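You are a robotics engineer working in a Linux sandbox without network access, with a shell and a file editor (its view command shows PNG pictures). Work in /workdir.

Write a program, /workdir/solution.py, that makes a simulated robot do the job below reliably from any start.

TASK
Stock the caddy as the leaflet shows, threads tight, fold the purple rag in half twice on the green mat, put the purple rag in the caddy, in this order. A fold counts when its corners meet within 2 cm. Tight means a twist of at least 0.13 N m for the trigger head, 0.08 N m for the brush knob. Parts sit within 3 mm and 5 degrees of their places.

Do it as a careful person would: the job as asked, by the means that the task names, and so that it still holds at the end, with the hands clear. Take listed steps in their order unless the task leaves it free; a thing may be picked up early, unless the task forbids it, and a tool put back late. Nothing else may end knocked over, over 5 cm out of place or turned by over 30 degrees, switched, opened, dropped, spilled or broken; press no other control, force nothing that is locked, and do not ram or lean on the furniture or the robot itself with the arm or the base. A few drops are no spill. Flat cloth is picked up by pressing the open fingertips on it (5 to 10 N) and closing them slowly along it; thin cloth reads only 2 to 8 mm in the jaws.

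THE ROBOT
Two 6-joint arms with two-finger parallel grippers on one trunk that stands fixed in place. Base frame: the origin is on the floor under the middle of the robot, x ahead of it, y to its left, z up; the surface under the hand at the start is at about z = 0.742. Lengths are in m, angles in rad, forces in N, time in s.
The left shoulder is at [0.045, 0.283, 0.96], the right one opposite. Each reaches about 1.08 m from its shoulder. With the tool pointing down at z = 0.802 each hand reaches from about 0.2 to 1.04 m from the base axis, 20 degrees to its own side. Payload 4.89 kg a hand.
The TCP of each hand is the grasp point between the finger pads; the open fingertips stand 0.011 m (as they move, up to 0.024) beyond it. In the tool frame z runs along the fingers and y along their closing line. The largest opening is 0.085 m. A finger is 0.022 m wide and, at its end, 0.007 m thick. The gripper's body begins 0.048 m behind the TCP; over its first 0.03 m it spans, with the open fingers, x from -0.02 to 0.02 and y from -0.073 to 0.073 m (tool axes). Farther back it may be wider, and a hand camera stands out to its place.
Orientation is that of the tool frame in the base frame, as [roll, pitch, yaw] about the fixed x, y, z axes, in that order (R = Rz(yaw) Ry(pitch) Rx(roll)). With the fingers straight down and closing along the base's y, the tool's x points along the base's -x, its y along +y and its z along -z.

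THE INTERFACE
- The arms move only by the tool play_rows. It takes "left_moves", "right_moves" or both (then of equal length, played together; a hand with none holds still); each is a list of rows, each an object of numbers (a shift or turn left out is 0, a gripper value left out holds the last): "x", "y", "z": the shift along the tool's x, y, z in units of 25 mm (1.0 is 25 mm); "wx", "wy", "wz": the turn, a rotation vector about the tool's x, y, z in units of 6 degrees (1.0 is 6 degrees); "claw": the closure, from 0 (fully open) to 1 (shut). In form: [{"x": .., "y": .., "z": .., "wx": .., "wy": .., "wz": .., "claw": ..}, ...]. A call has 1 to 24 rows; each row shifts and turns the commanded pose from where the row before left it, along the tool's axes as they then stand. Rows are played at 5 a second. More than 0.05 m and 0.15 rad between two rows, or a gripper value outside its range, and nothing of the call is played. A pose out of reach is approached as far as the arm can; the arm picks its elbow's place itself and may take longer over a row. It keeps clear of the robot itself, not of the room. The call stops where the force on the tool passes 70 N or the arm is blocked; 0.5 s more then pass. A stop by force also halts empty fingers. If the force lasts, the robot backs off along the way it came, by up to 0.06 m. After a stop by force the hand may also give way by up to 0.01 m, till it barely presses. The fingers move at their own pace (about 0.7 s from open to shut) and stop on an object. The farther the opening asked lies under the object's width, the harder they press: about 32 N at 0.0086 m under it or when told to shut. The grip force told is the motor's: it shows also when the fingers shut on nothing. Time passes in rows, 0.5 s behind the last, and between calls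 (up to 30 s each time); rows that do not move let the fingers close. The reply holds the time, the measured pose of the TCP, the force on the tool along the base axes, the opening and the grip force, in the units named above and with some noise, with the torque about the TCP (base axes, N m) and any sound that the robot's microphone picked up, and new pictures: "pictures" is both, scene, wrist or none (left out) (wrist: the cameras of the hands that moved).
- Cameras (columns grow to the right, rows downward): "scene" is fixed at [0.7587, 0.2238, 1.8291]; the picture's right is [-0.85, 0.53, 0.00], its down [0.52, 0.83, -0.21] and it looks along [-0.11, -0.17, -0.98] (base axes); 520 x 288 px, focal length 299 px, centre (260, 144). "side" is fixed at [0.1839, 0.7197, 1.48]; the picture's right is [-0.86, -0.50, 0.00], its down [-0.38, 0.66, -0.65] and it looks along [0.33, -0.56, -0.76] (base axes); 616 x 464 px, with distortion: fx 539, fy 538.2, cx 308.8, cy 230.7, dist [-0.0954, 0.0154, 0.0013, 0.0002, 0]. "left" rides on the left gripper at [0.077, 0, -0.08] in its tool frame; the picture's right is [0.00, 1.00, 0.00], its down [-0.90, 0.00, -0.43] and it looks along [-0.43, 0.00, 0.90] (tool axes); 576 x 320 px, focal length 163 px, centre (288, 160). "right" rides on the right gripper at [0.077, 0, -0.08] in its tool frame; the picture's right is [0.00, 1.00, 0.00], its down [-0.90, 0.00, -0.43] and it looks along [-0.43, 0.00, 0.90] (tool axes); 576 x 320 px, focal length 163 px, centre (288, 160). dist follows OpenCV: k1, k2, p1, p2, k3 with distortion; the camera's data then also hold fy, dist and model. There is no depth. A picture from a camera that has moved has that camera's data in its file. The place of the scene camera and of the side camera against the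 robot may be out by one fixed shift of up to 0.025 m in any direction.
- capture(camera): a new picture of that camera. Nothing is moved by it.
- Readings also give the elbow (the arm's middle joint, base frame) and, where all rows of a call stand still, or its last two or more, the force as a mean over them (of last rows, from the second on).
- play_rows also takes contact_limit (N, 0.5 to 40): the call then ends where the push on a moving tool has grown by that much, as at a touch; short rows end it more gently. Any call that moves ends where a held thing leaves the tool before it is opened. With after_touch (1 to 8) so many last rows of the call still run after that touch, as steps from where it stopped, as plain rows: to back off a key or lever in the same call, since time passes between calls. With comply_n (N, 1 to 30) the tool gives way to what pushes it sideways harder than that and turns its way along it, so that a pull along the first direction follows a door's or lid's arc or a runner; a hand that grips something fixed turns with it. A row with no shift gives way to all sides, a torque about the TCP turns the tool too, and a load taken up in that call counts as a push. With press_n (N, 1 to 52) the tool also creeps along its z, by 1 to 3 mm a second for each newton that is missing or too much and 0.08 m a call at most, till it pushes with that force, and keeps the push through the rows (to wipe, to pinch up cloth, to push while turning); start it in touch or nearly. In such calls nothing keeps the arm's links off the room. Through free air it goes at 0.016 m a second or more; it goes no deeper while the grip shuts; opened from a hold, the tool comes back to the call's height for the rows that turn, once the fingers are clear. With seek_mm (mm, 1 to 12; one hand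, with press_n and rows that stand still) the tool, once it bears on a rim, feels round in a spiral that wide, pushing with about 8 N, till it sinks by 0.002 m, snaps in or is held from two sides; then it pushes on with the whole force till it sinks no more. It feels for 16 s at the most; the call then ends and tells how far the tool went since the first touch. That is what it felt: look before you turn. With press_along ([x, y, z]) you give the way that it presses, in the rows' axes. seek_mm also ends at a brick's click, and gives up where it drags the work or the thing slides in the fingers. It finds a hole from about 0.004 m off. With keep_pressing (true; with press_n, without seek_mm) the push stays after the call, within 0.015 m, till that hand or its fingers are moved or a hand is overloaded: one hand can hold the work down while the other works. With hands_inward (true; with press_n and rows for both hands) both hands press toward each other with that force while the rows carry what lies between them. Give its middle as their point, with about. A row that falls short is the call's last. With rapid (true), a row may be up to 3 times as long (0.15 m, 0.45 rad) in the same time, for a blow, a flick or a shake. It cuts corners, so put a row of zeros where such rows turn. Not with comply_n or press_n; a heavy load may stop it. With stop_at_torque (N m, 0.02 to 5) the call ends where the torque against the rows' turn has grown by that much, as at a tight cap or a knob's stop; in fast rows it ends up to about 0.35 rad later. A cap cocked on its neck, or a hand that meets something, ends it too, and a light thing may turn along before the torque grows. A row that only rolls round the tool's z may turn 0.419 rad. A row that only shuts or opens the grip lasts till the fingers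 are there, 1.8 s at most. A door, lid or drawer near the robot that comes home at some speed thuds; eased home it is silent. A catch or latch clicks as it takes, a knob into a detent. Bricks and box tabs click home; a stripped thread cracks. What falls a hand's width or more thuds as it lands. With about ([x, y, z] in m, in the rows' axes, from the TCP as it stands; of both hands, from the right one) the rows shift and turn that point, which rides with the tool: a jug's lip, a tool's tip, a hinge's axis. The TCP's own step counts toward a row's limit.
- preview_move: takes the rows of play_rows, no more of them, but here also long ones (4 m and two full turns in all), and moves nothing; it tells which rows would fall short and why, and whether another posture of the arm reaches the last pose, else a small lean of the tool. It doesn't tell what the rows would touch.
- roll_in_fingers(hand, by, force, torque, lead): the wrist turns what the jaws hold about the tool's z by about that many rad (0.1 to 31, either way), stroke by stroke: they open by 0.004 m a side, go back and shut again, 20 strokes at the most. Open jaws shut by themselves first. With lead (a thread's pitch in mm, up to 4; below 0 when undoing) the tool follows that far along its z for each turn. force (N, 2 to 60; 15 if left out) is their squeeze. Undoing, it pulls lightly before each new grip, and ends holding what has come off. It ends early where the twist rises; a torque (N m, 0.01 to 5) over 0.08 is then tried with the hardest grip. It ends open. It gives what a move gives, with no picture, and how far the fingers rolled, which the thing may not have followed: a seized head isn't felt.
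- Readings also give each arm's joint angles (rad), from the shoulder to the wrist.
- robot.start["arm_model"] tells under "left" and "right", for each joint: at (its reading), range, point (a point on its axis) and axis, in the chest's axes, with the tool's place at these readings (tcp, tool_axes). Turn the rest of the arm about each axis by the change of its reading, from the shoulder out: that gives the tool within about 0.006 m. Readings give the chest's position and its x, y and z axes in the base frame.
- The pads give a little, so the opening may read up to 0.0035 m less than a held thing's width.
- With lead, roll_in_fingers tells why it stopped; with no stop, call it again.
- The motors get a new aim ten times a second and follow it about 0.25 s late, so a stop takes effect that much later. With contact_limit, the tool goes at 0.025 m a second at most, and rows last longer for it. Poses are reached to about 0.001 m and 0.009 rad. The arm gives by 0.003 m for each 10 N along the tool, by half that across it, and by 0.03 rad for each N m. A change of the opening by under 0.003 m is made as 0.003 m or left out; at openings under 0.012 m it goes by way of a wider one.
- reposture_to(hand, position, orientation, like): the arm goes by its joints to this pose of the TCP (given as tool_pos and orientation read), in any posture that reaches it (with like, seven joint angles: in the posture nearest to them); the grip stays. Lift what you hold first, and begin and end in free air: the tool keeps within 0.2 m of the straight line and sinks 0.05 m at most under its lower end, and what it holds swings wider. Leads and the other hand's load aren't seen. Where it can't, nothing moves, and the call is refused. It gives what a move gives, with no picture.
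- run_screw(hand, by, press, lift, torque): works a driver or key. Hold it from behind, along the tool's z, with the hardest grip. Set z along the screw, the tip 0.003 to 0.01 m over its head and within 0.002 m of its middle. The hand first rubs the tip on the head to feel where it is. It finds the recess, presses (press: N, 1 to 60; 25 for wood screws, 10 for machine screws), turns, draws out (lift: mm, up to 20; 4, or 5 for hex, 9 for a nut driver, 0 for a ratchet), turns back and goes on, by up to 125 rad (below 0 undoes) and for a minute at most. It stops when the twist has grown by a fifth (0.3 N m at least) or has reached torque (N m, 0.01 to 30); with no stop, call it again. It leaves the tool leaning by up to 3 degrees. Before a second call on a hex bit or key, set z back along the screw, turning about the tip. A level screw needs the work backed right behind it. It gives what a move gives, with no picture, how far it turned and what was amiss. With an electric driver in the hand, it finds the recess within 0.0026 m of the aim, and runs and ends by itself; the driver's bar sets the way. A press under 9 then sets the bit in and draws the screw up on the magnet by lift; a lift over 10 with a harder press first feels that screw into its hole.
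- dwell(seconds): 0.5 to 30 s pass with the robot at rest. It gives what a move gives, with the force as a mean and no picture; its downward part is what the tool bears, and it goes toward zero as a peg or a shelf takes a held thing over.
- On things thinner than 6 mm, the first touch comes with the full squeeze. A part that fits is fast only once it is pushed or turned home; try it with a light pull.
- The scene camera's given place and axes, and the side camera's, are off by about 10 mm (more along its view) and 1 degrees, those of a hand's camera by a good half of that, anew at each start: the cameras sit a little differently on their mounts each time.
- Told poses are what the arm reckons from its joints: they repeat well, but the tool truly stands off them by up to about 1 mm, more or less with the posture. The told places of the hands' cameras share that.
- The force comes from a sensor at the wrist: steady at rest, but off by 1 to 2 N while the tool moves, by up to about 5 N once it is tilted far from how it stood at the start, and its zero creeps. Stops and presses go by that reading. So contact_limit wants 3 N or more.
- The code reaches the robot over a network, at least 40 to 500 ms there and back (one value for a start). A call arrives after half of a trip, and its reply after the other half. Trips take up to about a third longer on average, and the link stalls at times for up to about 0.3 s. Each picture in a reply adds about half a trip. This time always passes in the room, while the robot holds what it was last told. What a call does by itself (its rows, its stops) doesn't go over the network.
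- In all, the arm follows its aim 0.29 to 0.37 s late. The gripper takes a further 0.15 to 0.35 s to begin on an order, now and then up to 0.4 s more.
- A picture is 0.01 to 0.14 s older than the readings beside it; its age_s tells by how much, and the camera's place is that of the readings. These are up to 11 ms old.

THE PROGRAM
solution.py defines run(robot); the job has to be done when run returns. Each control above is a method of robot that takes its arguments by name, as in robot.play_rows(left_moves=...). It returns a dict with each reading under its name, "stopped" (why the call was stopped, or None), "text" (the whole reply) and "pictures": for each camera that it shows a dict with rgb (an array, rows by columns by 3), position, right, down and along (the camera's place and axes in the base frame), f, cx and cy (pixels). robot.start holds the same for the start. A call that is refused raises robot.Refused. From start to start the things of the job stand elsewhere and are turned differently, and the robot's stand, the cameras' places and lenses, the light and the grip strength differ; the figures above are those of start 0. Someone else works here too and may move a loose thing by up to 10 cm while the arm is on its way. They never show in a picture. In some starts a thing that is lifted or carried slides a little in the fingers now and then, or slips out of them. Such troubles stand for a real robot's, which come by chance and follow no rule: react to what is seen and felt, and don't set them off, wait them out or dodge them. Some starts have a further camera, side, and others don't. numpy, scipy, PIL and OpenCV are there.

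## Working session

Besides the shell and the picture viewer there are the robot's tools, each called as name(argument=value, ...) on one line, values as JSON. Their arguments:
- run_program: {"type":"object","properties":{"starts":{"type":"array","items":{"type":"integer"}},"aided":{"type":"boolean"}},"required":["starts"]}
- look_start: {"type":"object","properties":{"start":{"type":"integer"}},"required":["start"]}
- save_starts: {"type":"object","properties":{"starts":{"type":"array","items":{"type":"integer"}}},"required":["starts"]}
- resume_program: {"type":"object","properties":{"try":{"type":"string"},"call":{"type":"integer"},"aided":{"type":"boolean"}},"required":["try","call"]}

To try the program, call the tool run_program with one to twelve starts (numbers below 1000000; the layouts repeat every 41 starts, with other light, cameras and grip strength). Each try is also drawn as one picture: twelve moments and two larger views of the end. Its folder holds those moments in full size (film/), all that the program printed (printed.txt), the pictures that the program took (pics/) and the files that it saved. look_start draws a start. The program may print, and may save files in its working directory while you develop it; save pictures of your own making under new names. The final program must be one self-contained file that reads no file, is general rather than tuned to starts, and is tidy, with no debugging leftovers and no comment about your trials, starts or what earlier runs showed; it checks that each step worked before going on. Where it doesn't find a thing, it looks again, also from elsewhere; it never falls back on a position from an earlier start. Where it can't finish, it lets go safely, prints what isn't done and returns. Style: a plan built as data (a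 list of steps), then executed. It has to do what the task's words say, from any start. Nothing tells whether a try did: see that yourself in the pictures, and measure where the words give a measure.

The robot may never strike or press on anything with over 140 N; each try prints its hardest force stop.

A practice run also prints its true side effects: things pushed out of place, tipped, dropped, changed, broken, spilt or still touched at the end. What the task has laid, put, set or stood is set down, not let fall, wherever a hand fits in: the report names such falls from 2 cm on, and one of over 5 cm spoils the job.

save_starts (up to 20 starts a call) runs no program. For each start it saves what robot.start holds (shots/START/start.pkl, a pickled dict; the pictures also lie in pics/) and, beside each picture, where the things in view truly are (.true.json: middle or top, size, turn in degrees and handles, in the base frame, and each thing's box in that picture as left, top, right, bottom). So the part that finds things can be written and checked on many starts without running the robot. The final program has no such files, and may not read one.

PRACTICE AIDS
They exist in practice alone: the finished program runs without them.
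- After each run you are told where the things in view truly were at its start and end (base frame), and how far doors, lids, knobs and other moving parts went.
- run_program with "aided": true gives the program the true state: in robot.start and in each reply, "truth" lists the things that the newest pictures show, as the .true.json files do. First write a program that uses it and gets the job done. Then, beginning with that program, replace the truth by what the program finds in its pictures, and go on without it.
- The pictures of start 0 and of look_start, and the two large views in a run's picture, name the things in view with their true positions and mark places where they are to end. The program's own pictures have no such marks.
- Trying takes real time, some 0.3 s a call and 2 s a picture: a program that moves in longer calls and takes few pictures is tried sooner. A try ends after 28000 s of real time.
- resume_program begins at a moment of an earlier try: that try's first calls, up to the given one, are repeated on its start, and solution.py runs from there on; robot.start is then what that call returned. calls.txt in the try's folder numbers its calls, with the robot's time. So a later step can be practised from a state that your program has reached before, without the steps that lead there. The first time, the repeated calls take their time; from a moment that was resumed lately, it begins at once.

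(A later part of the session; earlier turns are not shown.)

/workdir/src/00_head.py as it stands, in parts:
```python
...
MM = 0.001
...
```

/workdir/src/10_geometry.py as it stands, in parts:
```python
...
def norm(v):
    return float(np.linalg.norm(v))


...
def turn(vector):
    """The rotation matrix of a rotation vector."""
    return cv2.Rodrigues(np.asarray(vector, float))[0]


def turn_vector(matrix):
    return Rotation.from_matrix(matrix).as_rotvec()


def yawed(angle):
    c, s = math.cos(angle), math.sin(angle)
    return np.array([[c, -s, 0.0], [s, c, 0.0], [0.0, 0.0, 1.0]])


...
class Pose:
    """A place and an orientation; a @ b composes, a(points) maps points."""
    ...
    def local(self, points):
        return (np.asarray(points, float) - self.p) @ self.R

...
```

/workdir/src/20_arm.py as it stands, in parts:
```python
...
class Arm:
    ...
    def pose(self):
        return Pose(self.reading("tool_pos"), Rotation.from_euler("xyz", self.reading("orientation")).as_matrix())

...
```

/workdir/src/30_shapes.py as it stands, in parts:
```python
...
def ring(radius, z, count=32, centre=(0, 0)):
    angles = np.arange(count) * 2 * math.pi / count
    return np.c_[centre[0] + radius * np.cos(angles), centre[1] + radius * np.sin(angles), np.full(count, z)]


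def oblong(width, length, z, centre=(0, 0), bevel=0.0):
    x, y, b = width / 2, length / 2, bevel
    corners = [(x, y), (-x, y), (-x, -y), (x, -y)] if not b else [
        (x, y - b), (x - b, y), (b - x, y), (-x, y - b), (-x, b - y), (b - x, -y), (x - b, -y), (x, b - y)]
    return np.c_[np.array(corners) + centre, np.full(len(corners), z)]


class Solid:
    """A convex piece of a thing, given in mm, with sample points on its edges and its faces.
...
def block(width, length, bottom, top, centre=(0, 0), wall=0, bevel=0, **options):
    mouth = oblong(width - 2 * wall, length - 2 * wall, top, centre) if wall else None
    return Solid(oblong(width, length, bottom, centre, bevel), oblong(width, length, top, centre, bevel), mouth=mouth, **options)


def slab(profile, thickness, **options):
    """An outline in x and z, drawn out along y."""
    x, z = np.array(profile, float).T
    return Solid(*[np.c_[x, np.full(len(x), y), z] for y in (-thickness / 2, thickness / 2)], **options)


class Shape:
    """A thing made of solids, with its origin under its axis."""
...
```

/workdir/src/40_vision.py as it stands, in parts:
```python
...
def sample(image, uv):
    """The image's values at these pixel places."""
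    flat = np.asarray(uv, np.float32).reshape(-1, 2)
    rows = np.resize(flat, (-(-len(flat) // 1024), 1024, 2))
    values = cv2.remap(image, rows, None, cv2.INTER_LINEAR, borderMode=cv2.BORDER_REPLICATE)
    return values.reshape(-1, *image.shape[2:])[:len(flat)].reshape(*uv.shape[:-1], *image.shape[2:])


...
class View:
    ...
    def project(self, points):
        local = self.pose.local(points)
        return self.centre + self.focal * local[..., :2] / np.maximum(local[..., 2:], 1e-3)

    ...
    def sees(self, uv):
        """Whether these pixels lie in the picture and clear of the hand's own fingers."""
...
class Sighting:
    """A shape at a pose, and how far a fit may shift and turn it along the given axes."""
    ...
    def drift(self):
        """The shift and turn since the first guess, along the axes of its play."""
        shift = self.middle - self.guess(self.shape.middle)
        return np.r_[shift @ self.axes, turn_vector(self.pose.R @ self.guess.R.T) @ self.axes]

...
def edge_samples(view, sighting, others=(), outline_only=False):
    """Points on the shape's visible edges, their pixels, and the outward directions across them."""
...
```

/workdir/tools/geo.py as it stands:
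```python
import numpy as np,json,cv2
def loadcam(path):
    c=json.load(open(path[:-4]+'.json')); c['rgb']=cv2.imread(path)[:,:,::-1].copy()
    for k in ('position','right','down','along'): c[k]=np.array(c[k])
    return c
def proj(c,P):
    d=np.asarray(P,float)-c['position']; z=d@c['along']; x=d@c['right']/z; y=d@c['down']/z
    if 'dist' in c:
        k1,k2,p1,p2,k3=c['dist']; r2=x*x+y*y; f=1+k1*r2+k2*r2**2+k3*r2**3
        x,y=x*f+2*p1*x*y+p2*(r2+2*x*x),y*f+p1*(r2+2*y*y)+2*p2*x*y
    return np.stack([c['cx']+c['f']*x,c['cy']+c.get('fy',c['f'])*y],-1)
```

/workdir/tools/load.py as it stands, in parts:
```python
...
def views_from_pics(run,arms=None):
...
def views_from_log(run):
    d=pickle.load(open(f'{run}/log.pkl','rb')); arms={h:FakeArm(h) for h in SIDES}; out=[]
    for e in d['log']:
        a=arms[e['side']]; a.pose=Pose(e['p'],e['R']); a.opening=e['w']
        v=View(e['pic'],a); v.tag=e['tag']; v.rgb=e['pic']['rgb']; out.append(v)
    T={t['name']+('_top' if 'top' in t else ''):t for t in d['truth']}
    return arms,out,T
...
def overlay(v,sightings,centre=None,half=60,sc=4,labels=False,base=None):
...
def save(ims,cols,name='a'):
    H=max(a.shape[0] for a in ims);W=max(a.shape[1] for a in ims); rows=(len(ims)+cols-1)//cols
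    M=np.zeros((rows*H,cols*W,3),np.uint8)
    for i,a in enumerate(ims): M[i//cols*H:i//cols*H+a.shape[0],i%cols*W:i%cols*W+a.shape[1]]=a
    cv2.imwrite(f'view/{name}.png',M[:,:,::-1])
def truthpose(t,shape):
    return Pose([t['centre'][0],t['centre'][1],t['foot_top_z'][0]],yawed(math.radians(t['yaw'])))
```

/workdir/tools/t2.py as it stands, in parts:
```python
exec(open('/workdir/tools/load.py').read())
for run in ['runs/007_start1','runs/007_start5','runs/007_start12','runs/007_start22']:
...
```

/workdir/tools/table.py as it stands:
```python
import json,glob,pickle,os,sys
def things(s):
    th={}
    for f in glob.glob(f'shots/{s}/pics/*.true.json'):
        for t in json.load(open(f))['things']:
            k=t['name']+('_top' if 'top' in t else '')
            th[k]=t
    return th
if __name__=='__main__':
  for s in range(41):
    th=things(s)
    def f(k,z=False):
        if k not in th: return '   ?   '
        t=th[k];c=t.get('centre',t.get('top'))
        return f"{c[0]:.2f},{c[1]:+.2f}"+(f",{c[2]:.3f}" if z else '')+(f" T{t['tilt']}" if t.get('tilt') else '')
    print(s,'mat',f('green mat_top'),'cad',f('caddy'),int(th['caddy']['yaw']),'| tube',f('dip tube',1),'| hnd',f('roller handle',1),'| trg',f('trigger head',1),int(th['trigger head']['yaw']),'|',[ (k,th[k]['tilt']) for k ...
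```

View /workdir/view/a.png

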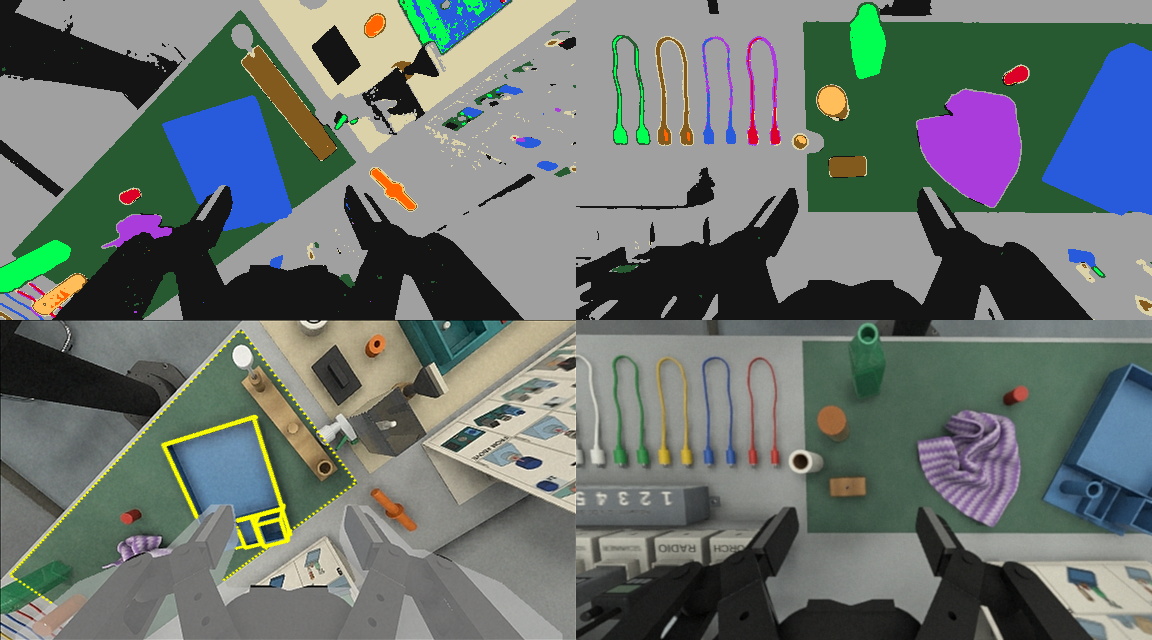

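```bash
cd /workdir; cat > tools/dims.py <<'E'
exec(open('/workdir/tools/load.py').read())
def merit(sets,key,shape):
    tot=0;n=0
    for V,S,A in sets:
        s=Sighting(shape,S[key].pose)
        for v in V:
            _,uv,ac=edge_samples(v,s,[o for k,o in S.items() if k!=key])
            if not len(uv): continue
            g=np.linalg.norm(sample(v.image,uv+.5*ac)-sample(v.image,uv-.5*ac),axis=-1)
            tot+=np.sqrt(g+0.02).sum(); n+=len(uv)
    return tot/max(n,1)
def tune(sets,key,build,P,steps,free=None,refit=True,allfit=False):
    for st in steps:
        for k in (free or P):
            f=lambda d: merit(sets,key,build(**{**P,k:P[k]+d}))
            a,b,c=f(-st),f(0),f(st)
            d=st*np.clip(0.5*(c-a)/(2*b-a-c),-1,1) if 2*b-a-c>0 else st*np.sign(c-a)
            P[k]=round(float(P[k]+d),2)
        for V,S,A in sets:
            S[key].shape=build(**P)
            if allfit: fit(V,list(S.values()),(2,1.5),False,A)
            elif refit: fit(V,[S[key]],(2,1.5),False,others=[o for k,o in S.items() if k!=key])
    print(key,P,[round(S[key].score,2) for V,S,A in sets],flush=True)
    return P
E
cat > tools/t3.py <<'E'
exec(open('/workdir/tools/dims.py').read())
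sets=[]
for run in ['runs/005_start0','runs/007_start1','runs/007_start12','runs/007_start22']:
    if '005' in run:
        arms,V=views_from_pics(run); from table import things; T=things(0); V=[v for i,v in enumerate(V) if v.arm.side=='left' and i>12]; A=[arms['left']]
    else: arms,V,T=views_from_log(run); V=[v for v in V if v.tag in('survey',) and v.arm.side=='left']; A=[arms['left']]
    S=dict(mat=Sighting(Shape(block(400,900,-2,0,colours=('mat',),spacing=12)),Pose(T['green mat_top']['top'])),cad=Sighting(CADDY,truthpose(T['caddy'],CADDY)))
    fit(V,list(S.values()),(10,6,4),True,A); fit(V,list(S.values()),(3,2,1.5,1.5),False,A); sets.append((V,S,A))
def bm(w,l): return Shape(block(w,l,-2,0,colours=('mat',),spacing=12))
def bc(tw,tl,th,ty,wall,pw,pl,bx,by,bw,bh,bwall,mx,my,mw,ml,mh,mwall,sx,sy,sd,sh,sb):
    return Shape(block(tw, tl, 0, th, (0, ty), wall=wall, **BLUE), block(pw, pl, 0, 5, (0, 146-pl/2), **BLUE),
    block(bw, bw, 5, bh, (bx, by), wall=bwall, **BLUE), block(mw, ml, 5, mh, (mx, my), wall=mwall, **BLUE), rod(sd, 5, sh, (sx, sy), bore=sb, **BLUE))
Pm=dict(w=400,l=900); Pc=dict(tw=202,tl=208,th=25,ty=-42,wall=4,pw=200,pl=84,bx=-62,by=104,bw=60,bh=42,bwall=3.5,mx=2,my=104,mw=45,ml=79,mh=20,mwall=3,sx=66,sy=104,sd=32,sh=45,sb=24)
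for st in (2,1.5,1,0.7):
    Pc=tune(sets,'cad',bc,Pc,[st],allfit=True); Pm=tune(sets,'mat',bm,Pm,[st],allfit=True)
for V,S,A in sets: print(S['mat'].drift()*1000,S['cad'].drift()*1000,A[0].mount.p*1000,turn_vector(A[0].mount.R)*1000)
V,S,A=sets[0]
save([overlay(v,[S['cad']],S['cad'].pose([0,.1,.02]),(95,60),3.5) for v in V if v.tag[:3] in('038','040','043','045')],2)
E
time python3 tools/t3.py
```

```text
cad {'tw': 203.77, 'tl': 210.0, 'th': 27.0, 'ty': -41.93, 'wall': 3.14, 'pw': 200.43, 'pl': 85.18, 'bx': -64.0, 'by': 102.0, 'bw': 58.0, 'bh': 41.29, 'bwall': 3.44, 'mx': 4.0, 'my': 102.0, 'mw': 43.0, 'ml': 77.0, 'mh': 19.54, 'mwall': 1.98, 'sx': 68.0, 'sy': 102.77, 'sd': 30.0, 'sh': 47.0, 'sb': 22.62} [0.53, 0.74, 0.68, 0.74]
mat {'w': 400.21, 'l': 900.06} [0.81, 0.91, 0.89, 0.92]
cad {'tw': 203.33, 'tl': 209.56, 'th': 27.24, 'ty': -41.82, 'wall': 3.21, 'pw': 200.67, 'pl': 85.11, 'bx': -65.5, 'by': 101.88, 'bw': 57.01, 'bh': 41.9, 'bwall': 3.46, 'mx': 4.13, 'my': 100.7, 'mw': 42.71, 'ml': 75.5, 'mh': 18.04, 'mwall': 0.98, 'sx': 69.5, 'sy': 101.97, 'sd': 29.62, 'sh': 47.29, 'sb': 22.02} [0.62, 0.8, 0.76, 0.81]
mat {'w': 400.31, 'l': 900.12} [0.82, 0.91, 0.9, 0.92]
cad {'tw': 202.86, 'tl': 209.22, 'th': 27.41, 'ty': -41.66, 'wall': 3.41, 'pw': 200.92, 'pl': 85.69, 'bx': -66.04, 'by': 101.65, 'bw': 57.51, 'bh': 41.71, 'bwall': 3.61, 'mx': 4.61, 'my': 100.63, 'mw': 43.71, 'ml': 75.9, 'mh': 17.1, 'mwall': 0.87, 'sx': 70.13, 'sy': 101.56, 'sd': 30.16, 'sh': 47.41, 'sb': 22.08} [0.71, 0.82, 0.79, 0.84]
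mat {'w': 400.26, 'l': 900.16} [0.82, 0.91, 0.9, 0.93]
cad {'tw': 202.77, 'tl': 208.96, 'th': 27.47, 'ty': -41.63, 'wall': 3.48, 'pw': 200.96, 'pl': 85.74, 'bx': -66.07, 'by': 101.58, 'bw': 57.67, 'bh': 41.55, 'bwall': 3.64, 'mx': 4.8, 'my': 100.63, 'mw': 43.01, 'ml': 76.31, 'mh': 16.4, 'mwall': 0.87, 'sx': 70.09, 'sy': 101.52, 'sd': 30.38, 'sh': 47.29, 'sb': 22.11} [0.72, 0.82, 0.8, 0.84]
mat {'w': 400.14, 'l': 900.17} [0.82, 0.91, 0.9, 0.93]
[-1.9252 -0.7319 -0.0255  0.1708  0.8731 -0.2285] [-2.3094 -0.5225  1.0349 -0.135   1.2348 -3.3298] [-5.5924 -1.9397  4.8841] [-2.7992 -5.2706 -2.6895]
[-1.7067  1.8282 -0.0872  0.9322 -0.1425 -2.8919] [-0.7441  1.6333  0.4428  0.4486 -0.0924 -4.9837] [-1.3727  1.0672 -6.3689] [ 0.5796 -0.1666  7.5039]
[ 0.2925  0.1     0.0683 -0.0474 -0.1387 -0.2197] [-0.0852 -0.1629  0.8115  0.0801  0.3489 -9.148 ] [-5.1458 -4.8069  3.8251] [ 7.1436 -6.1362 -2.0882]
[-1.552   0.504   0.2142 -0.0589  0.3228 -1.2725] [-1.839   0.4545  0.8226  0.0278  0.025   2.5154] [ 0.1954  4.4077 -8.628 ] [ 7.1328 -4.1947 -1.0132]
real	0m25.484s
user	0m28.684s
sys	0m0.440s
```

View /workdir/view/a.png

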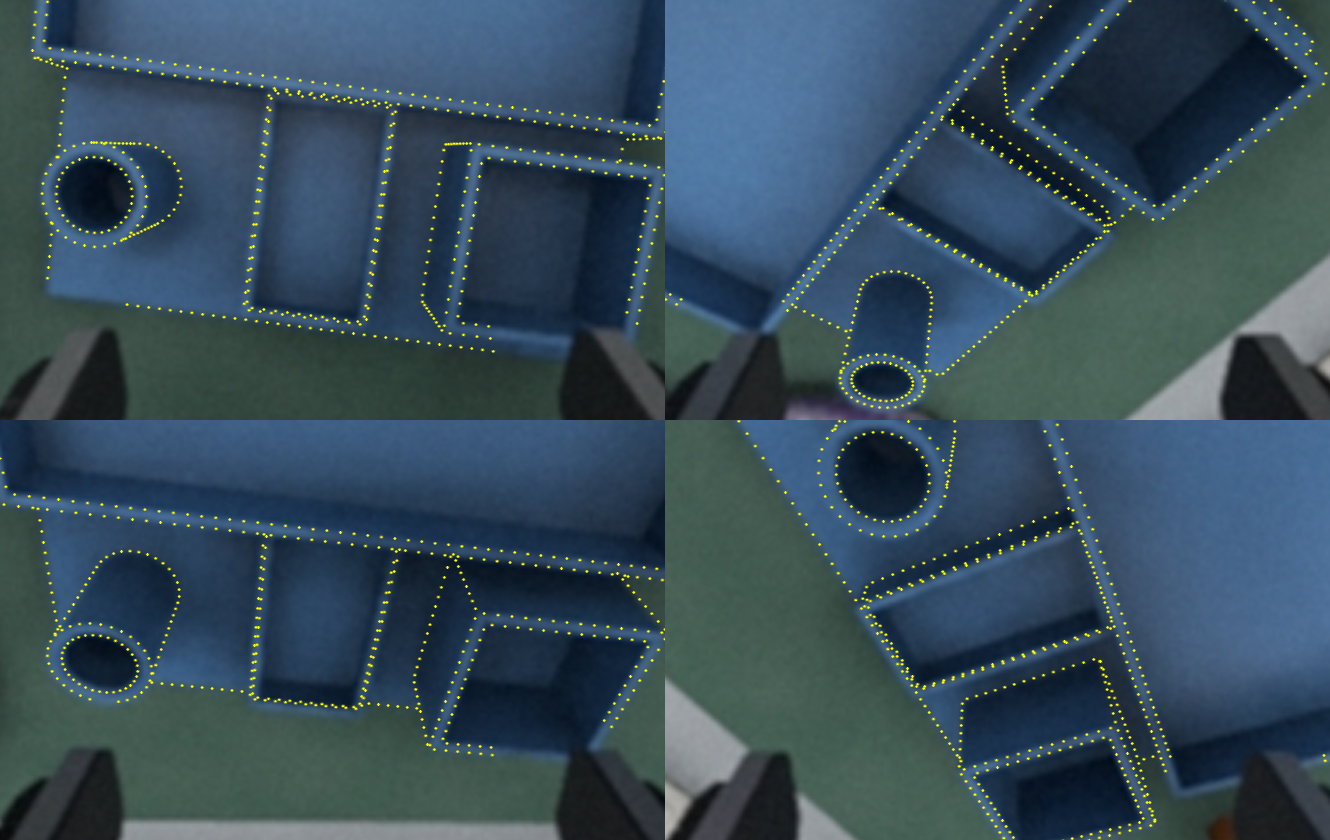

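```bash
cd /workdir; cat > src/35_models.py <<'E'
# ---------------------------------------------------------------- the things of the job (sizes in mm)

MAT = Shape(block(400, 900, -2, 0, colours=("mat",), spacing=12))
BLUE = {"colours": ("blue",), "spacing": 4}
CADDY = Shape(
    block(201.5, 207.5, 0, 28, (0, -42), wall=3.6, **BLUE), block(200.5, 85, 0, 5, (0, 103), **BLUE),
    block(57.7, 57.7, 5, 42.5, (-66, 101.2), wall=3.6, **BLUE), block(44, 78, 5, 18, (4.8, 101.2), wall=3.4, **BLUE),
    rod(30.2, 5, 48, (70, 101.2), bore=22.1, **BLUE))


E
cat > tools/t4.py <<'E'
exec(open('/workdir/tools/dims.py').read())
from table import things
arms,V=views_from_pics('runs/005_start0'); T=things(0); A=list(arms.values())
def bottle(w,bev,sh,nz,nd,bore): return Shape(Solid(oblong(w,w,0,bevel=bev),oblong(w,w,sh,bevel=bev),ring(nd/2+1,nz,8),colours=('green',),creases=False),rod(nd,nz,128,bore=bore,colours=('green',)))
def cover(d,h): return Shape(rod(d,0,h,colours=('amber','orange')))
def knob(d,h): return Shape(rod(d,0,h,colours=('red',)))
def roll(d,h,b): return Shape(rod(d,0,h,bore=b,colours=('grey',)))
def brush(w,l,z1,z2,bw,bl,sd,h): return Shape(block(bw,bl,0,z1,colours=('dark',)),block(w,l,z1,z2,colours=('wood',)),rod(sd,z2,h,colours=('grey',)))
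def handle(d1,d2,fd,z1,z2,h): return Shape(*[rod(*a,colours=('orange',)) for a in ((d1,0,z1),(fd,z1,z2),(d2,z2,h))])
def tube(d,hd,z1,h): return Shape(rod(d,0,z1,colours=('grey',)),rod(hd,z1,h,colours=('grey',)))
def rack(l,w,h,d1,h1,x1,d2,h2,x2,d3,h3,x3): return Shape(block(l,w,0,h,colours=('wood',)),rod(d1,h,h1,(x1,0),colours=('wood',)),rod(d2,h,h2,(x2,0),colours=('wood',)),rod(d3,h,h3,(x3,0),bore=22,colours=('wood',)))
B={'square bottle':(bottle,dict(w=50,bev=4,sh=88,nz=110,nd=26,bore=19)),'roll cover':(cover,dict(d=46,h=77)),'brush knob':(knob,dict(d=28,h=26)),'lint roll':(roll,dict(d=39,h=76,b=26)),
 'seat brush':(brush,dict(w=36,l=70,z1=16,z2=34,bw=34,bl=68,sd=6,h=46)),'roller handle':(handle,dict(d1=21,d2=23,fd=40,z1=72,z2=76,h=152)),'dip tube':(tube,dict(d=7,hd=25,z1=120,h=128)),
 'rack':(rack,dict(l=280,w=48,h=8,d1=20,h1=58,x1=-100,d2=22,h2=16,x2=0,d3=32,h3=40,x3=110))}
T['rack']=dict(centre=[0.6,0.45],foot_top_z=[0.742],yaw=0)
S=dict(mat=Sighting(MAT,Pose(T['green mat_top']['top'])),cad=Sighting(CADDY,truthpose(T['caddy'],CADDY)))
fit(V,list(S.values()),(10,6,4),True,A); fit(V,list(S.values()),(3,2,1.5),False,A)
for n,(f,P) in B.items(): sh=f(**P); S[n]=Sighting(sh,truthpose(T[n],sh),(0.002,0.002,0.0003,.001,.001,.02))
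fit(V,list(S.values()),(3,2,1.5),False,A)
near=lambda n:[v for v in V if norm(v.pose.p-S[n].middle)<0.29 and v.pose.local(S[n].middle)[2]>0.13]
for st in (2,1.5,1,1,0.6):
    for n,(f,P) in B.items():
        oth={k:o for k,o in S.items() if k==n or k in ('rack','roller handle','dip tube')}
        import io,contextlib
        with contextlib.redirect_stdout(io.StringIO() if st>0.6 else sys.stdout): tune([(near(n),oth,A)],n,f,P,[st])
    fit(V,list(S.values()),(2,1.5),False,A)
for n,s in S.items(): print(n,(s.drift()*1000).round(1),round(s.score,2))
for a in A: print(a.mount.p*1000,turn_vector(a.mount.R)*1000)
pickle.dump(({a.side:(a.mount.p,a.mount.R) for a in A}),open('runs/005_start0/mount.pkl','wb'))
tg={v.tag[:3]:v for v in V}
save([overlay(tg[t],[S[n]],S[n].middle,(38,55),3.5) for n,t in [('square bottle','062'),('square bottle','064'),('seat brush','098'),('roller handle','017'),('dip tube','029')]],5)
E
time python3 tools/t4.py
```

```text
Traceback (most recent call last):
  File "/workdir/tools/t4.py", line 25, in <module>
    with contextlib.redirect_stdout(io.StringIO() if st>0.6 else sys.stdout): tune([(near(n),oth,A)],n,f,P,[st])
                                                                              ~~~~^^^^^^^^^^^^^^^^^^^^^^^^^^^^^^
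  File "<string>", line 16, in tune
  File "<string>", line 15, in <lambda>
  File "/workdir/tools/t4.py", line 9, in handle
    def handle(d1,d2,fd,z1,z2,h): return Shape(*[rod(*a,colours=('orange',)) for a in ((d1,0,z1),(fd,z1,z2),(d2,z2,h))])
                                                 ~~~^^^^^^^^^^^^^^^^^^^^^^^^
  File "src/30_shapes.py", line 62, in rod
    return Solid(ring(diameter / 2, bottom, centre=centre), ring(diameter / 2, top, centre=centre), mouth=mouth, **options)
  File "src/30_shapes.py", line 24, in __init__
    hull = ConvexHull(self.vertices)
  File "scipy/spatial/_qhull.pyx", line 2492, in scipy.spatial._qhull.ConvexHull.__init__
  File "scipy/spatial/_qhull.pyx", line 356, in scipy.spatial._qhull._Qhull.__init__
scipy.spatial._qhull.QhullError: QH6154 Qhull precision error: Initial simplex is flat (facet 1 is coplanar with the interior point)

While executing:  | qhull i Qt
Options selected for Qhull 2020.2.r 2020/08/31:
  run-id 1176918608  incidence  Qtriangulate  _pre-merge  _zero-centrum
  _max-width 0.04  Error-roundoff 9.3e-17  _one-merge 6.5e-16
  _near-inside 3.3e-15  Visible-distance 1.9e-16  U-max-coplanar 1.9e-16
  Width-outside 3.7e-16  _wide-facet 1.1e-15  _maxoutside 7.4e-16

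The input to qhull appears to be less than 3 dimensional, or a
computation has overflowed.

Qhull could not construct a clearly convex simplex from points:
- p8(v4): 1.2e-18  0.02 0.074
- p24(v3): -3.7e-18 -0.02 0.074
- p0(v2):  0.02     0 0.074
- p16(v1): -0.02 2.4e-18 0.074

The center point is coplanar with a facet, or a vertex is coplanar
with a neighboring facet.  The maximum round off error for
computing distances is 9.3e-17.  The center point, facets and distances
to the center point are as follows:

center point -8.674e-19 6.105e-19    0.074

facet p24 p0 p16 distance=    0
facet p8 p0 p16 distance=    0
facet p8 p24 p16 distance=    0
facet p8 p24 p0 distance=    0

These points either have a maximum or minimum x-coordinate, or
they maximize the determinant for k coordinates.  Trial points
are first selected from points that maximize a coordinate.

The min and max coordinates for each dimension are:
  0:  -0.01994   0.01994  difference= 0.03988
  1:  -0.01994   0.01994  difference= 0.03988
  2:     0.074     0.074  difference=    0

If the input should be full dimensional, you have several options that
may determine an initial simplex:
  - use 'QJ'  to joggle the input and make it full dimensional
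  - use 'QbB' to scale the points to the unit cube
  - use 'QR0' to randomly rotate the input for different maximum points
  - use 'Qs'  to search all points for the initial simplex
  - use 'En'  to specify a maximum roundoff error less than 9.3e-17.
  - trace execution with 'T3' to see the determinant for each point.

If the input is lower dimensional:
  - use 'QJ' to joggle the input and make it full dimensional
  - use 'Qbk:0Bk:0' to delete coordinate k from the input.  You should
    pick the coordinate with the least range.  The hull will have the
    correct topology.
  - determine the flat containing the points, rotate the points
    into a coordinate plane, and delete the other coordinates.
  - add one or more points to make the input full dimensional.


real	0m8.921s
user	0m9.888s
sys	0m0.276s
```

View /workdir/view/a.png

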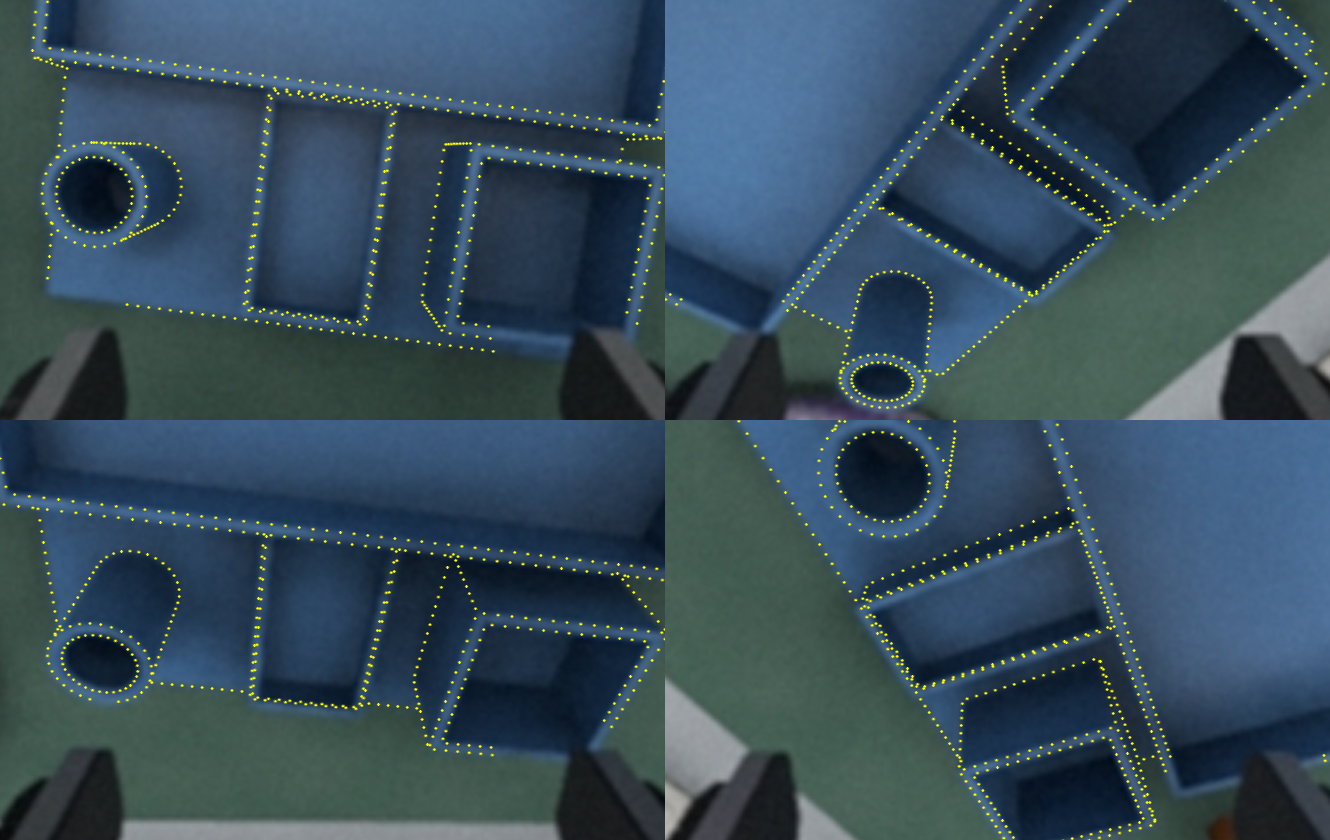

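```bash
cd /workdir; sed -i 's/def handle(d1,d2,fd,z1,z2,h): return/def handle(d1,d2,fd,z1,z2,h): z2=max(z2,z1+1); return/' tools/t4.py; time python3 tools/t4.py 2>&1 | tail -22 | cut -c1-220
```

```text
square bottle {'w': 48.17, 'bev': 3.3, 'sh': 91.15, 'nz': 114.46, 'nd': 25.22, 'bore': 18.59} [0.73]
roll cover {'d': 46.17, 'h': 75.69} [0.7]
brush knob {'d': 27.62, 'h': 24.15} [0.77]
lint roll {'d': 39.19, 'h': 75.96, 'b': 26.81} [0.85]
seat brush {'w': 34.47, 'l': 67.93, 'z1': 17.95, 'z2': 32.74, 'bw': 34.88, 'bl': 69.05, 'sd': 3.73, 'h': 46.28} [0.73]
roller handle {'d1': 20.85, 'd2': 23.53, 'fd': 40.74, 'z1': 75.46, 'z2': 78.68, 'h': 148.56} [0.69]
dip tube {'d': 6.22, 'hd': 24.5, 'z1': 119.94, 'h': 128.44} [0.73]
rack {'l': 279.04, 'w': 47.36, 'h': 7.08, 'd1': 21.87, 'h1': 61.97, 'x1': -99.75, 'd2': 19.24, 'h2': 9.9, 'x2': 1.35, 'd3': 32.05, 'h3': 38.81, 'x3': 110.03} [0.7]
mat [-0.7 -0.8 -0.3 -0.1  1.   2.1] 0.86
cad [-1.5 -0.6  0.7 -1.1  1.6 -2.5] 0.67
square bottle [ 0.8 -0.7 -0.1  0.  -0.  -5.6] 0.68
roll cover [-0.  -0.3  0.4  0.2 -0.5 -0. ] 0.7
brush knob [-0.1 -0.5  0.9 -0.1 -0.1 -1. ] 0.78
lint roll [-0.3 -0.7  0.6  0.2  0.2  5.5] 0.71
seat brush [ 0.2 -0.6  0.5 -0.1 -0.1  2.4] 0.67
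roller handle [-1.3 -0.1  1.1  0.5  0.1 -4.3] 0.7
dip tube [-1.1 -1.4 -0.2  0.2 -0.   0.3] 0.72
rack [-1.6 -0.8  0.9  0.7 -0.4  1.1] 0.7
[-5.7277 -2.1524  5.439 ] [-4.223  -4.8457 -3.8452]
[-3.9472 -0.8414  1.1944] [-7.931  -4.5562 -7.6467]
real	0m35.201s
user	0m37.519s
sys	0m0.623s
```

View /workdir/view/a.png

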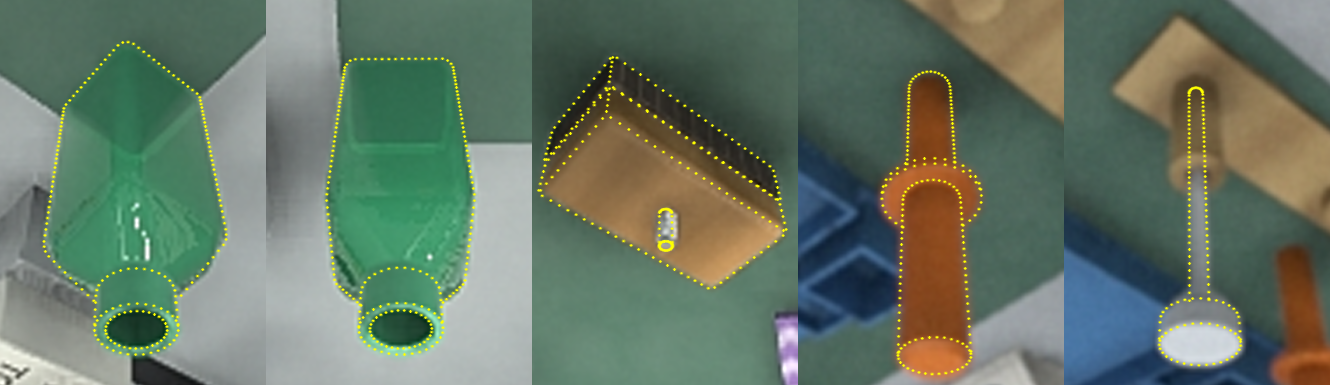

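```bash
cd /workdir
cat >> src/35_models.py <<'E'
GREEN, ORANGE, GREY, WOOD = ({"colours": (name,)} for name in ("green", "orange", "grey", "wood"))
BOTTLE = Shape(
    Solid(oblong(49.4, 49.4, 0, bevel=3.8), oblong(49.4, 49.4, 91, bevel=3.8), ring(14, 114, 8), creases=False, **GREEN),
    rod(25.6, 114, 128, bore=18.8, **GREEN))
TUBE = Shape(rod(6.4, 0, 120, **GREY), rod(24.8, 120, 128, **GREY))
BRUSH = Shape(block(34.5, 68.5, 0, 17, colours=("dark", "wood")), block(35.2, 69, 17, 33.2, creases=False, **WOOD),
              rod(5, 33.2, 46, **GREY))
KNOB = Shape(rod(27.7, 0, 25.2, colours=("red",)))
HANDLE = Shape(rod(20.8, 0, 76, **ORANGE), rod(40.3, 76, 80, **ORANGE), rod(23.6, 80, 150.5, **ORANGE))
ROLL = Shape(rod(39.1, 0, 76, bore=26.8, **GREY))
COVER = Shape(rod(46.1, 0, 76.3, colours=("amber", "orange")))
RACK = Shape(block(280, 48, 0, 8, spacing=6, **WOOD), rod(21, 8, 63, (-100, 0), **WOOD), rod(21, 8, 16, **WOOD),
             rod(32, 8, 40, (110, 0), bore=22, **WOOD))


E
cat > tools/t5.py <<'E'
exec(open('/workdir/tools/load.py').read())
ims=[]
for run in ['runs/007_start1','runs/007_start22']:
    arms,V,T=views_from_log(run); A=list(arms.values())
    mat=Sighting(MAT,Pose(T['green mat_top']['top'])); cad=Sighting(CADDY,truthpose(T['caddy'],CADDY))
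    fit(V,[mat,cad],(10,6,4),True,A); fit(V,[mat,cad],(3,2,1.5,1.5),False,A)
    c=np.array(T['trigger head']['centre'])
    for v in V:
        if v.tag=='trigger head':
            g=np.stack(np.meshgrid(np.arange(440),np.arange(440)),-1)/4-55
            P=c+np.stack([-g[...,1],-g[...,0],0*g[...,0]],-1)*MM
            im=sample(v.rgb,v.project(P)); im=np.ascontiguousarray(im)
            for k in range(20,440,40): im[k,::4]=im[::4,k]=(255,255,0)
            ims.append(im)
save(ims,3)
E
python3 tools/t5.py
```

```text
(no output)
```

View /workdir/view/a.png

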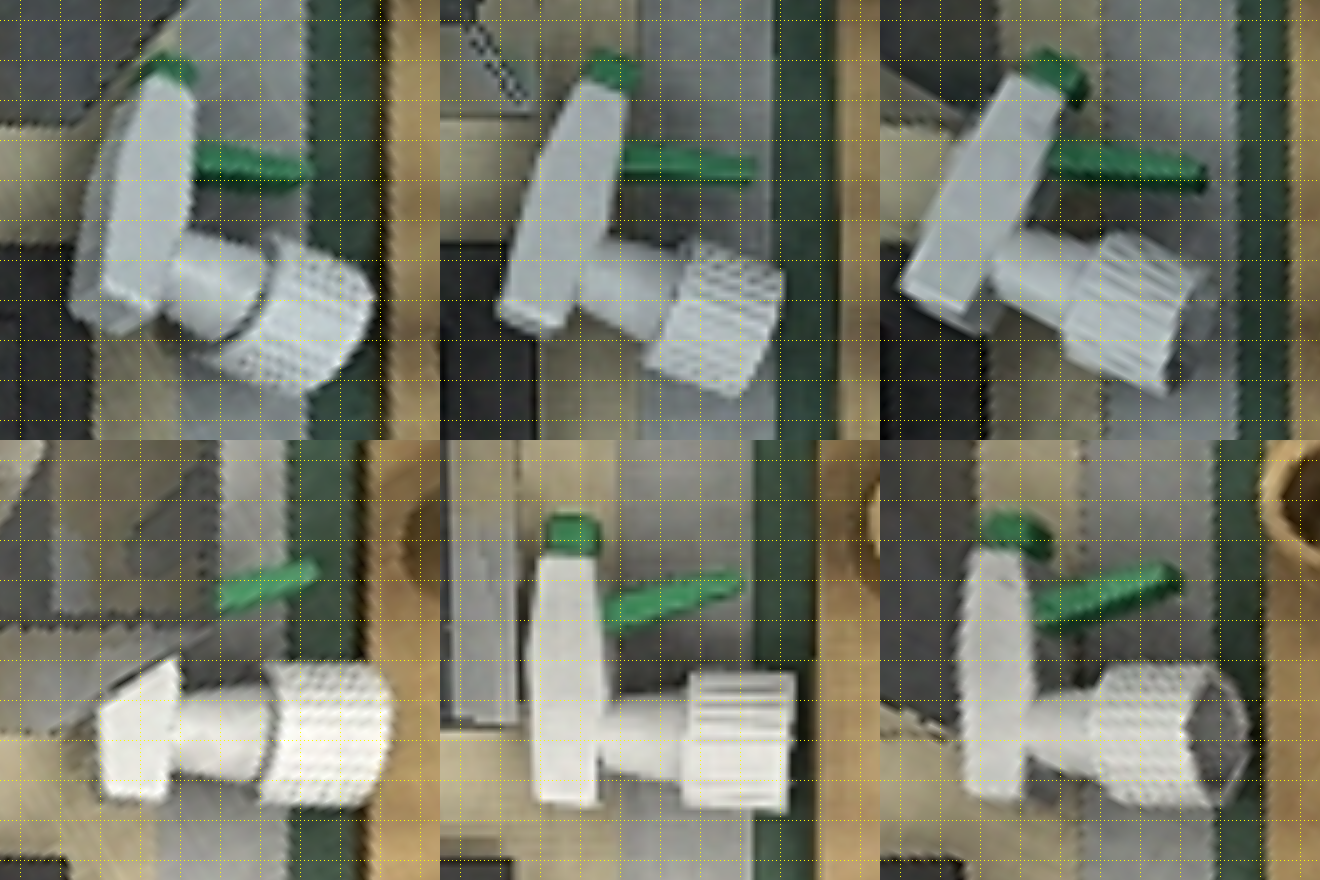

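```bash
cd /workdir; cat > tools/t6.py <<'E'
exec(open('/workdir/tools/dims.py').read())
from table import things
def trig(cd,ch,nd,bw,back,front,zb,zt,zf0,zf1,zk0,zk1,nw,nl,nz0,nz1,tw,tx0,tx1,tz,tt0,tt1):
    return Shape(rod(cd,0,ch,**GREY),rod(nd,ch,zb+1.5,**GREY),
      slab([(back,zk0),(-12,zb),(-front,zf0),(-front,zf1),(-20,zt),(back,zk1)],bw,creases=False,**GREY),
      slab([(-front,nz0),(-nl,nz0),(-nl,nz1),(-front,nz1)],nw,creases=False,**GREEN),
      slab([(-tx0-tt0/2,zb+1),(-tx0+tt0/2,zb+1),(-tx1+tt1/2,tz),(-tx1-tt1/2,tz+1)],tw,creases=False,**GREEN))
P=dict(cd=33.5,ch=26,nd=20,bw=18,back=16,front=46,zb=46.5,zt=66,zf0=49,zf1=63,zk0=48,zk1=64.5,nw=12,nl=56,nz0=49.5,nz1=62,tw=11,tx0=31,tx1=40,tz=13,tt0=8,tt1=5)
sets=[]
for run in ['runs/005_start0','runs/007_start1','runs/007_start22','runs/007_start5','runs/007_start12']:
    if '005' in run: arms,V=views_from_pics(run); T=things(0)
    else: arms,V,T=views_from_log(run)
    A=[arms['left']]; V=[v for v in V if v.arm.side=='left']
    mat=Sighting(MAT,Pose(T['green mat_top']['top'])); cad=Sighting(CADDY,truthpose(T['caddy'],CADDY))
    fit(V,[mat,cad],(10,6,4),True,A); fit(V,[mat,cad],(3,2,1.5,1.5),False,A)
    t=T['trigger head']; c=np.array(t['centre']); sh=trig(**P)
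    R=yawed(math.radians(t['yaw']))@turn([-math.radians(t['tilt']),0,0])
    s=Sighting(sh,Pose(c-R@sh.middle,R),ANY_WAY); V=[v for v in V if norm(v.pose.p-c)<0.33 and v.sees(v.project(c))]
    fit(V,[s],(4,3,2,2,1.5)); print(run,len(V),s.drift()*1000,s.score,np.degrees([s.pose.tilt,s.pose.yaw]),t['tilt'],t['yaw'])
    sets.append((V,dict(t=s),A))
tune(sets,'t',trig,P,[1.5,1,1,0.6])
save([overlay(V[k],[S['t']],S['t'].middle,40,3.3) for k in (-2,-1) for V,S,A in sets],5)
E
python3 tools/t6.py 2>&1 | tail -12
```

```text
runs/005_start0 4 [ -2.211   -1.136   -1.6533 -22.6524  35.051   -6.7567] 0.508316598871198 [ 2.3912 26.6076] 0 27.0
runs/007_start1 3 [   0.6736   -0.8436    0.6365 -159.1445  254.0754  -39.9543] 0.4897783975462962 [ 69.6298 157.4353] 83 161.0
runs/007_start22 4 [   0.9072   -2.4098    1.7763 -124.2165    2.4554  -10.523 ] 0.4443596782468936 [ 90.8866 176.413 ] 98 177.0
runs/007_start5 4 [-1.045   1.148  -2.1244  1.0342 37.9264 -7.3025] 0.6613205424200194 [ 2.1738 -0.4175] 0 0.0
runs/007_start12 5 [  0.6117  -0.2553  -1.3386 -41.9793 -38.7149  19.8182] 0.6514973495347446 [  3.2719 119.1137] 0 118.0
t {'cd': 34.29, 'ch': 24.48, 'nd': 21.17, 'bw': 16.4, 'back': 15.39, 'front': 45.11, 'zb': 46.98, 'zt': 67.83, 'zf0': 51.3, 'zf1': 62.83, 'zk0': 45.93, 'zk1': 64.14, 'nw': 10.79, 'nl': 54.62, 'nz0': 51.32, 'nz1': 61.76, 'tw': 8.64, 'tx0': 31.02, 'tx1': 39.09, 'tz': 12.06, 'tt0': 7.07, 'tt1': 4.26} [0.63, 0.51, 0.47, 0.77, 0.72]
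```

View /workdir/view/a.png

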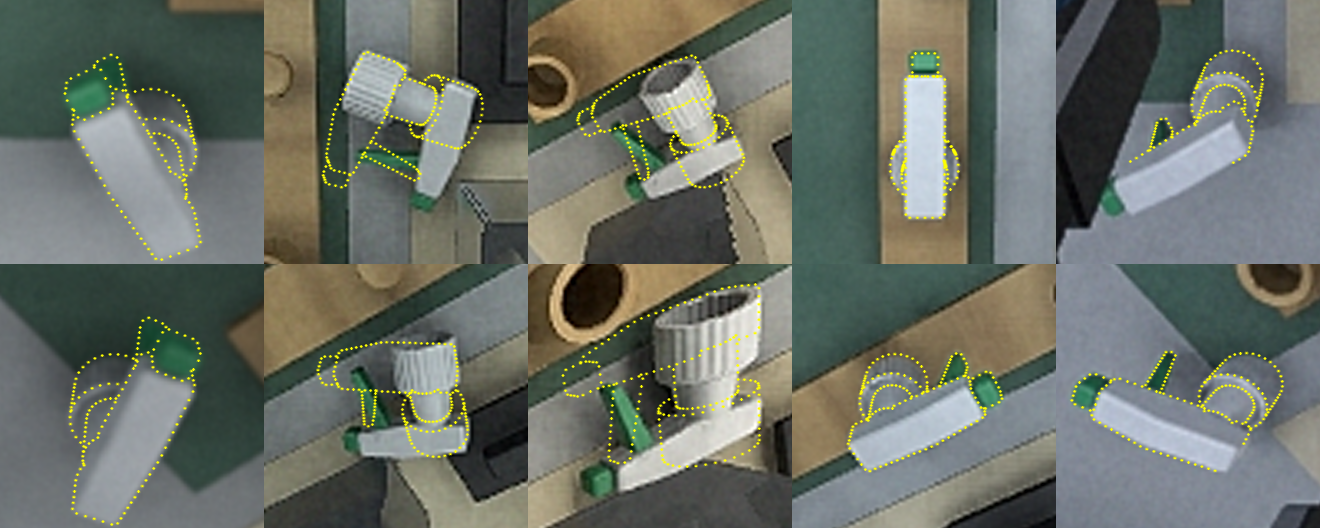

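```bash
cd /workdir; sed -i "s/turn(\[-math.radians(t\['tilt'\]),0,0\])/turn([math.radians(t['tilt']),0,0])/; s/,40,3.3) for k in (-2,-1)/,42,3) for k in (-2,)/" tools/t6.py; python3 tools/t6.py 2>&1 | tail -12
```

```text
runs/005_start0 4 [ -2.211   -1.136   -1.6533 -22.6524  35.051   -6.7567] 0.508316598871198 [ 2.3912 26.6076] 0 27.0
runs/007_start1 3 [  0.3049   0.1804  -0.506  100.3844 268.7061  40.5638] 0.7033309540619364 [ 82.5363 163.4531] 83 161.0
runs/007_start22 4 [ -0.1763   0.0186   0.4552 -24.0257 -18.3413  54.0989] 0.6546869521239371 [  99.3478 -179.8873] 98 177.0
runs/007_start5 4 [-1.045   1.148  -2.1244  1.0342 37.9264 -7.3025] 0.6613205424200194 [ 2.1738 -0.4175] 0 0.0
runs/007_start12 5 [  0.6117  -0.2553  -1.3386 -41.9793 -38.7149  19.8182] 0.6514973495347446 [  3.2719 119.1137] 0 118.0
t {'cd': 33.83, 'ch': 24.77, 'nd': 20.13, 'bw': 16.59, 'back': 15.26, 'front': 45.19, 'zb': 45.56, 'zt': 65.21, 'zf0': 51.23, 'zf1': 62.72, 'zk0': 46.88, 'zk1': 62.67, 'nw': 11.1, 'nl': 54.88, 'nz0': 50.92, 'nz1': 61.09, 'tw': 10.22, 'tx0': 30.21, 'tx1': 39.62, 'tz': 13.26, 'tt0': 8.65, 'tt1': 3.57} [0.65, 0.8, 0.75, 0.78, 0.73]
```

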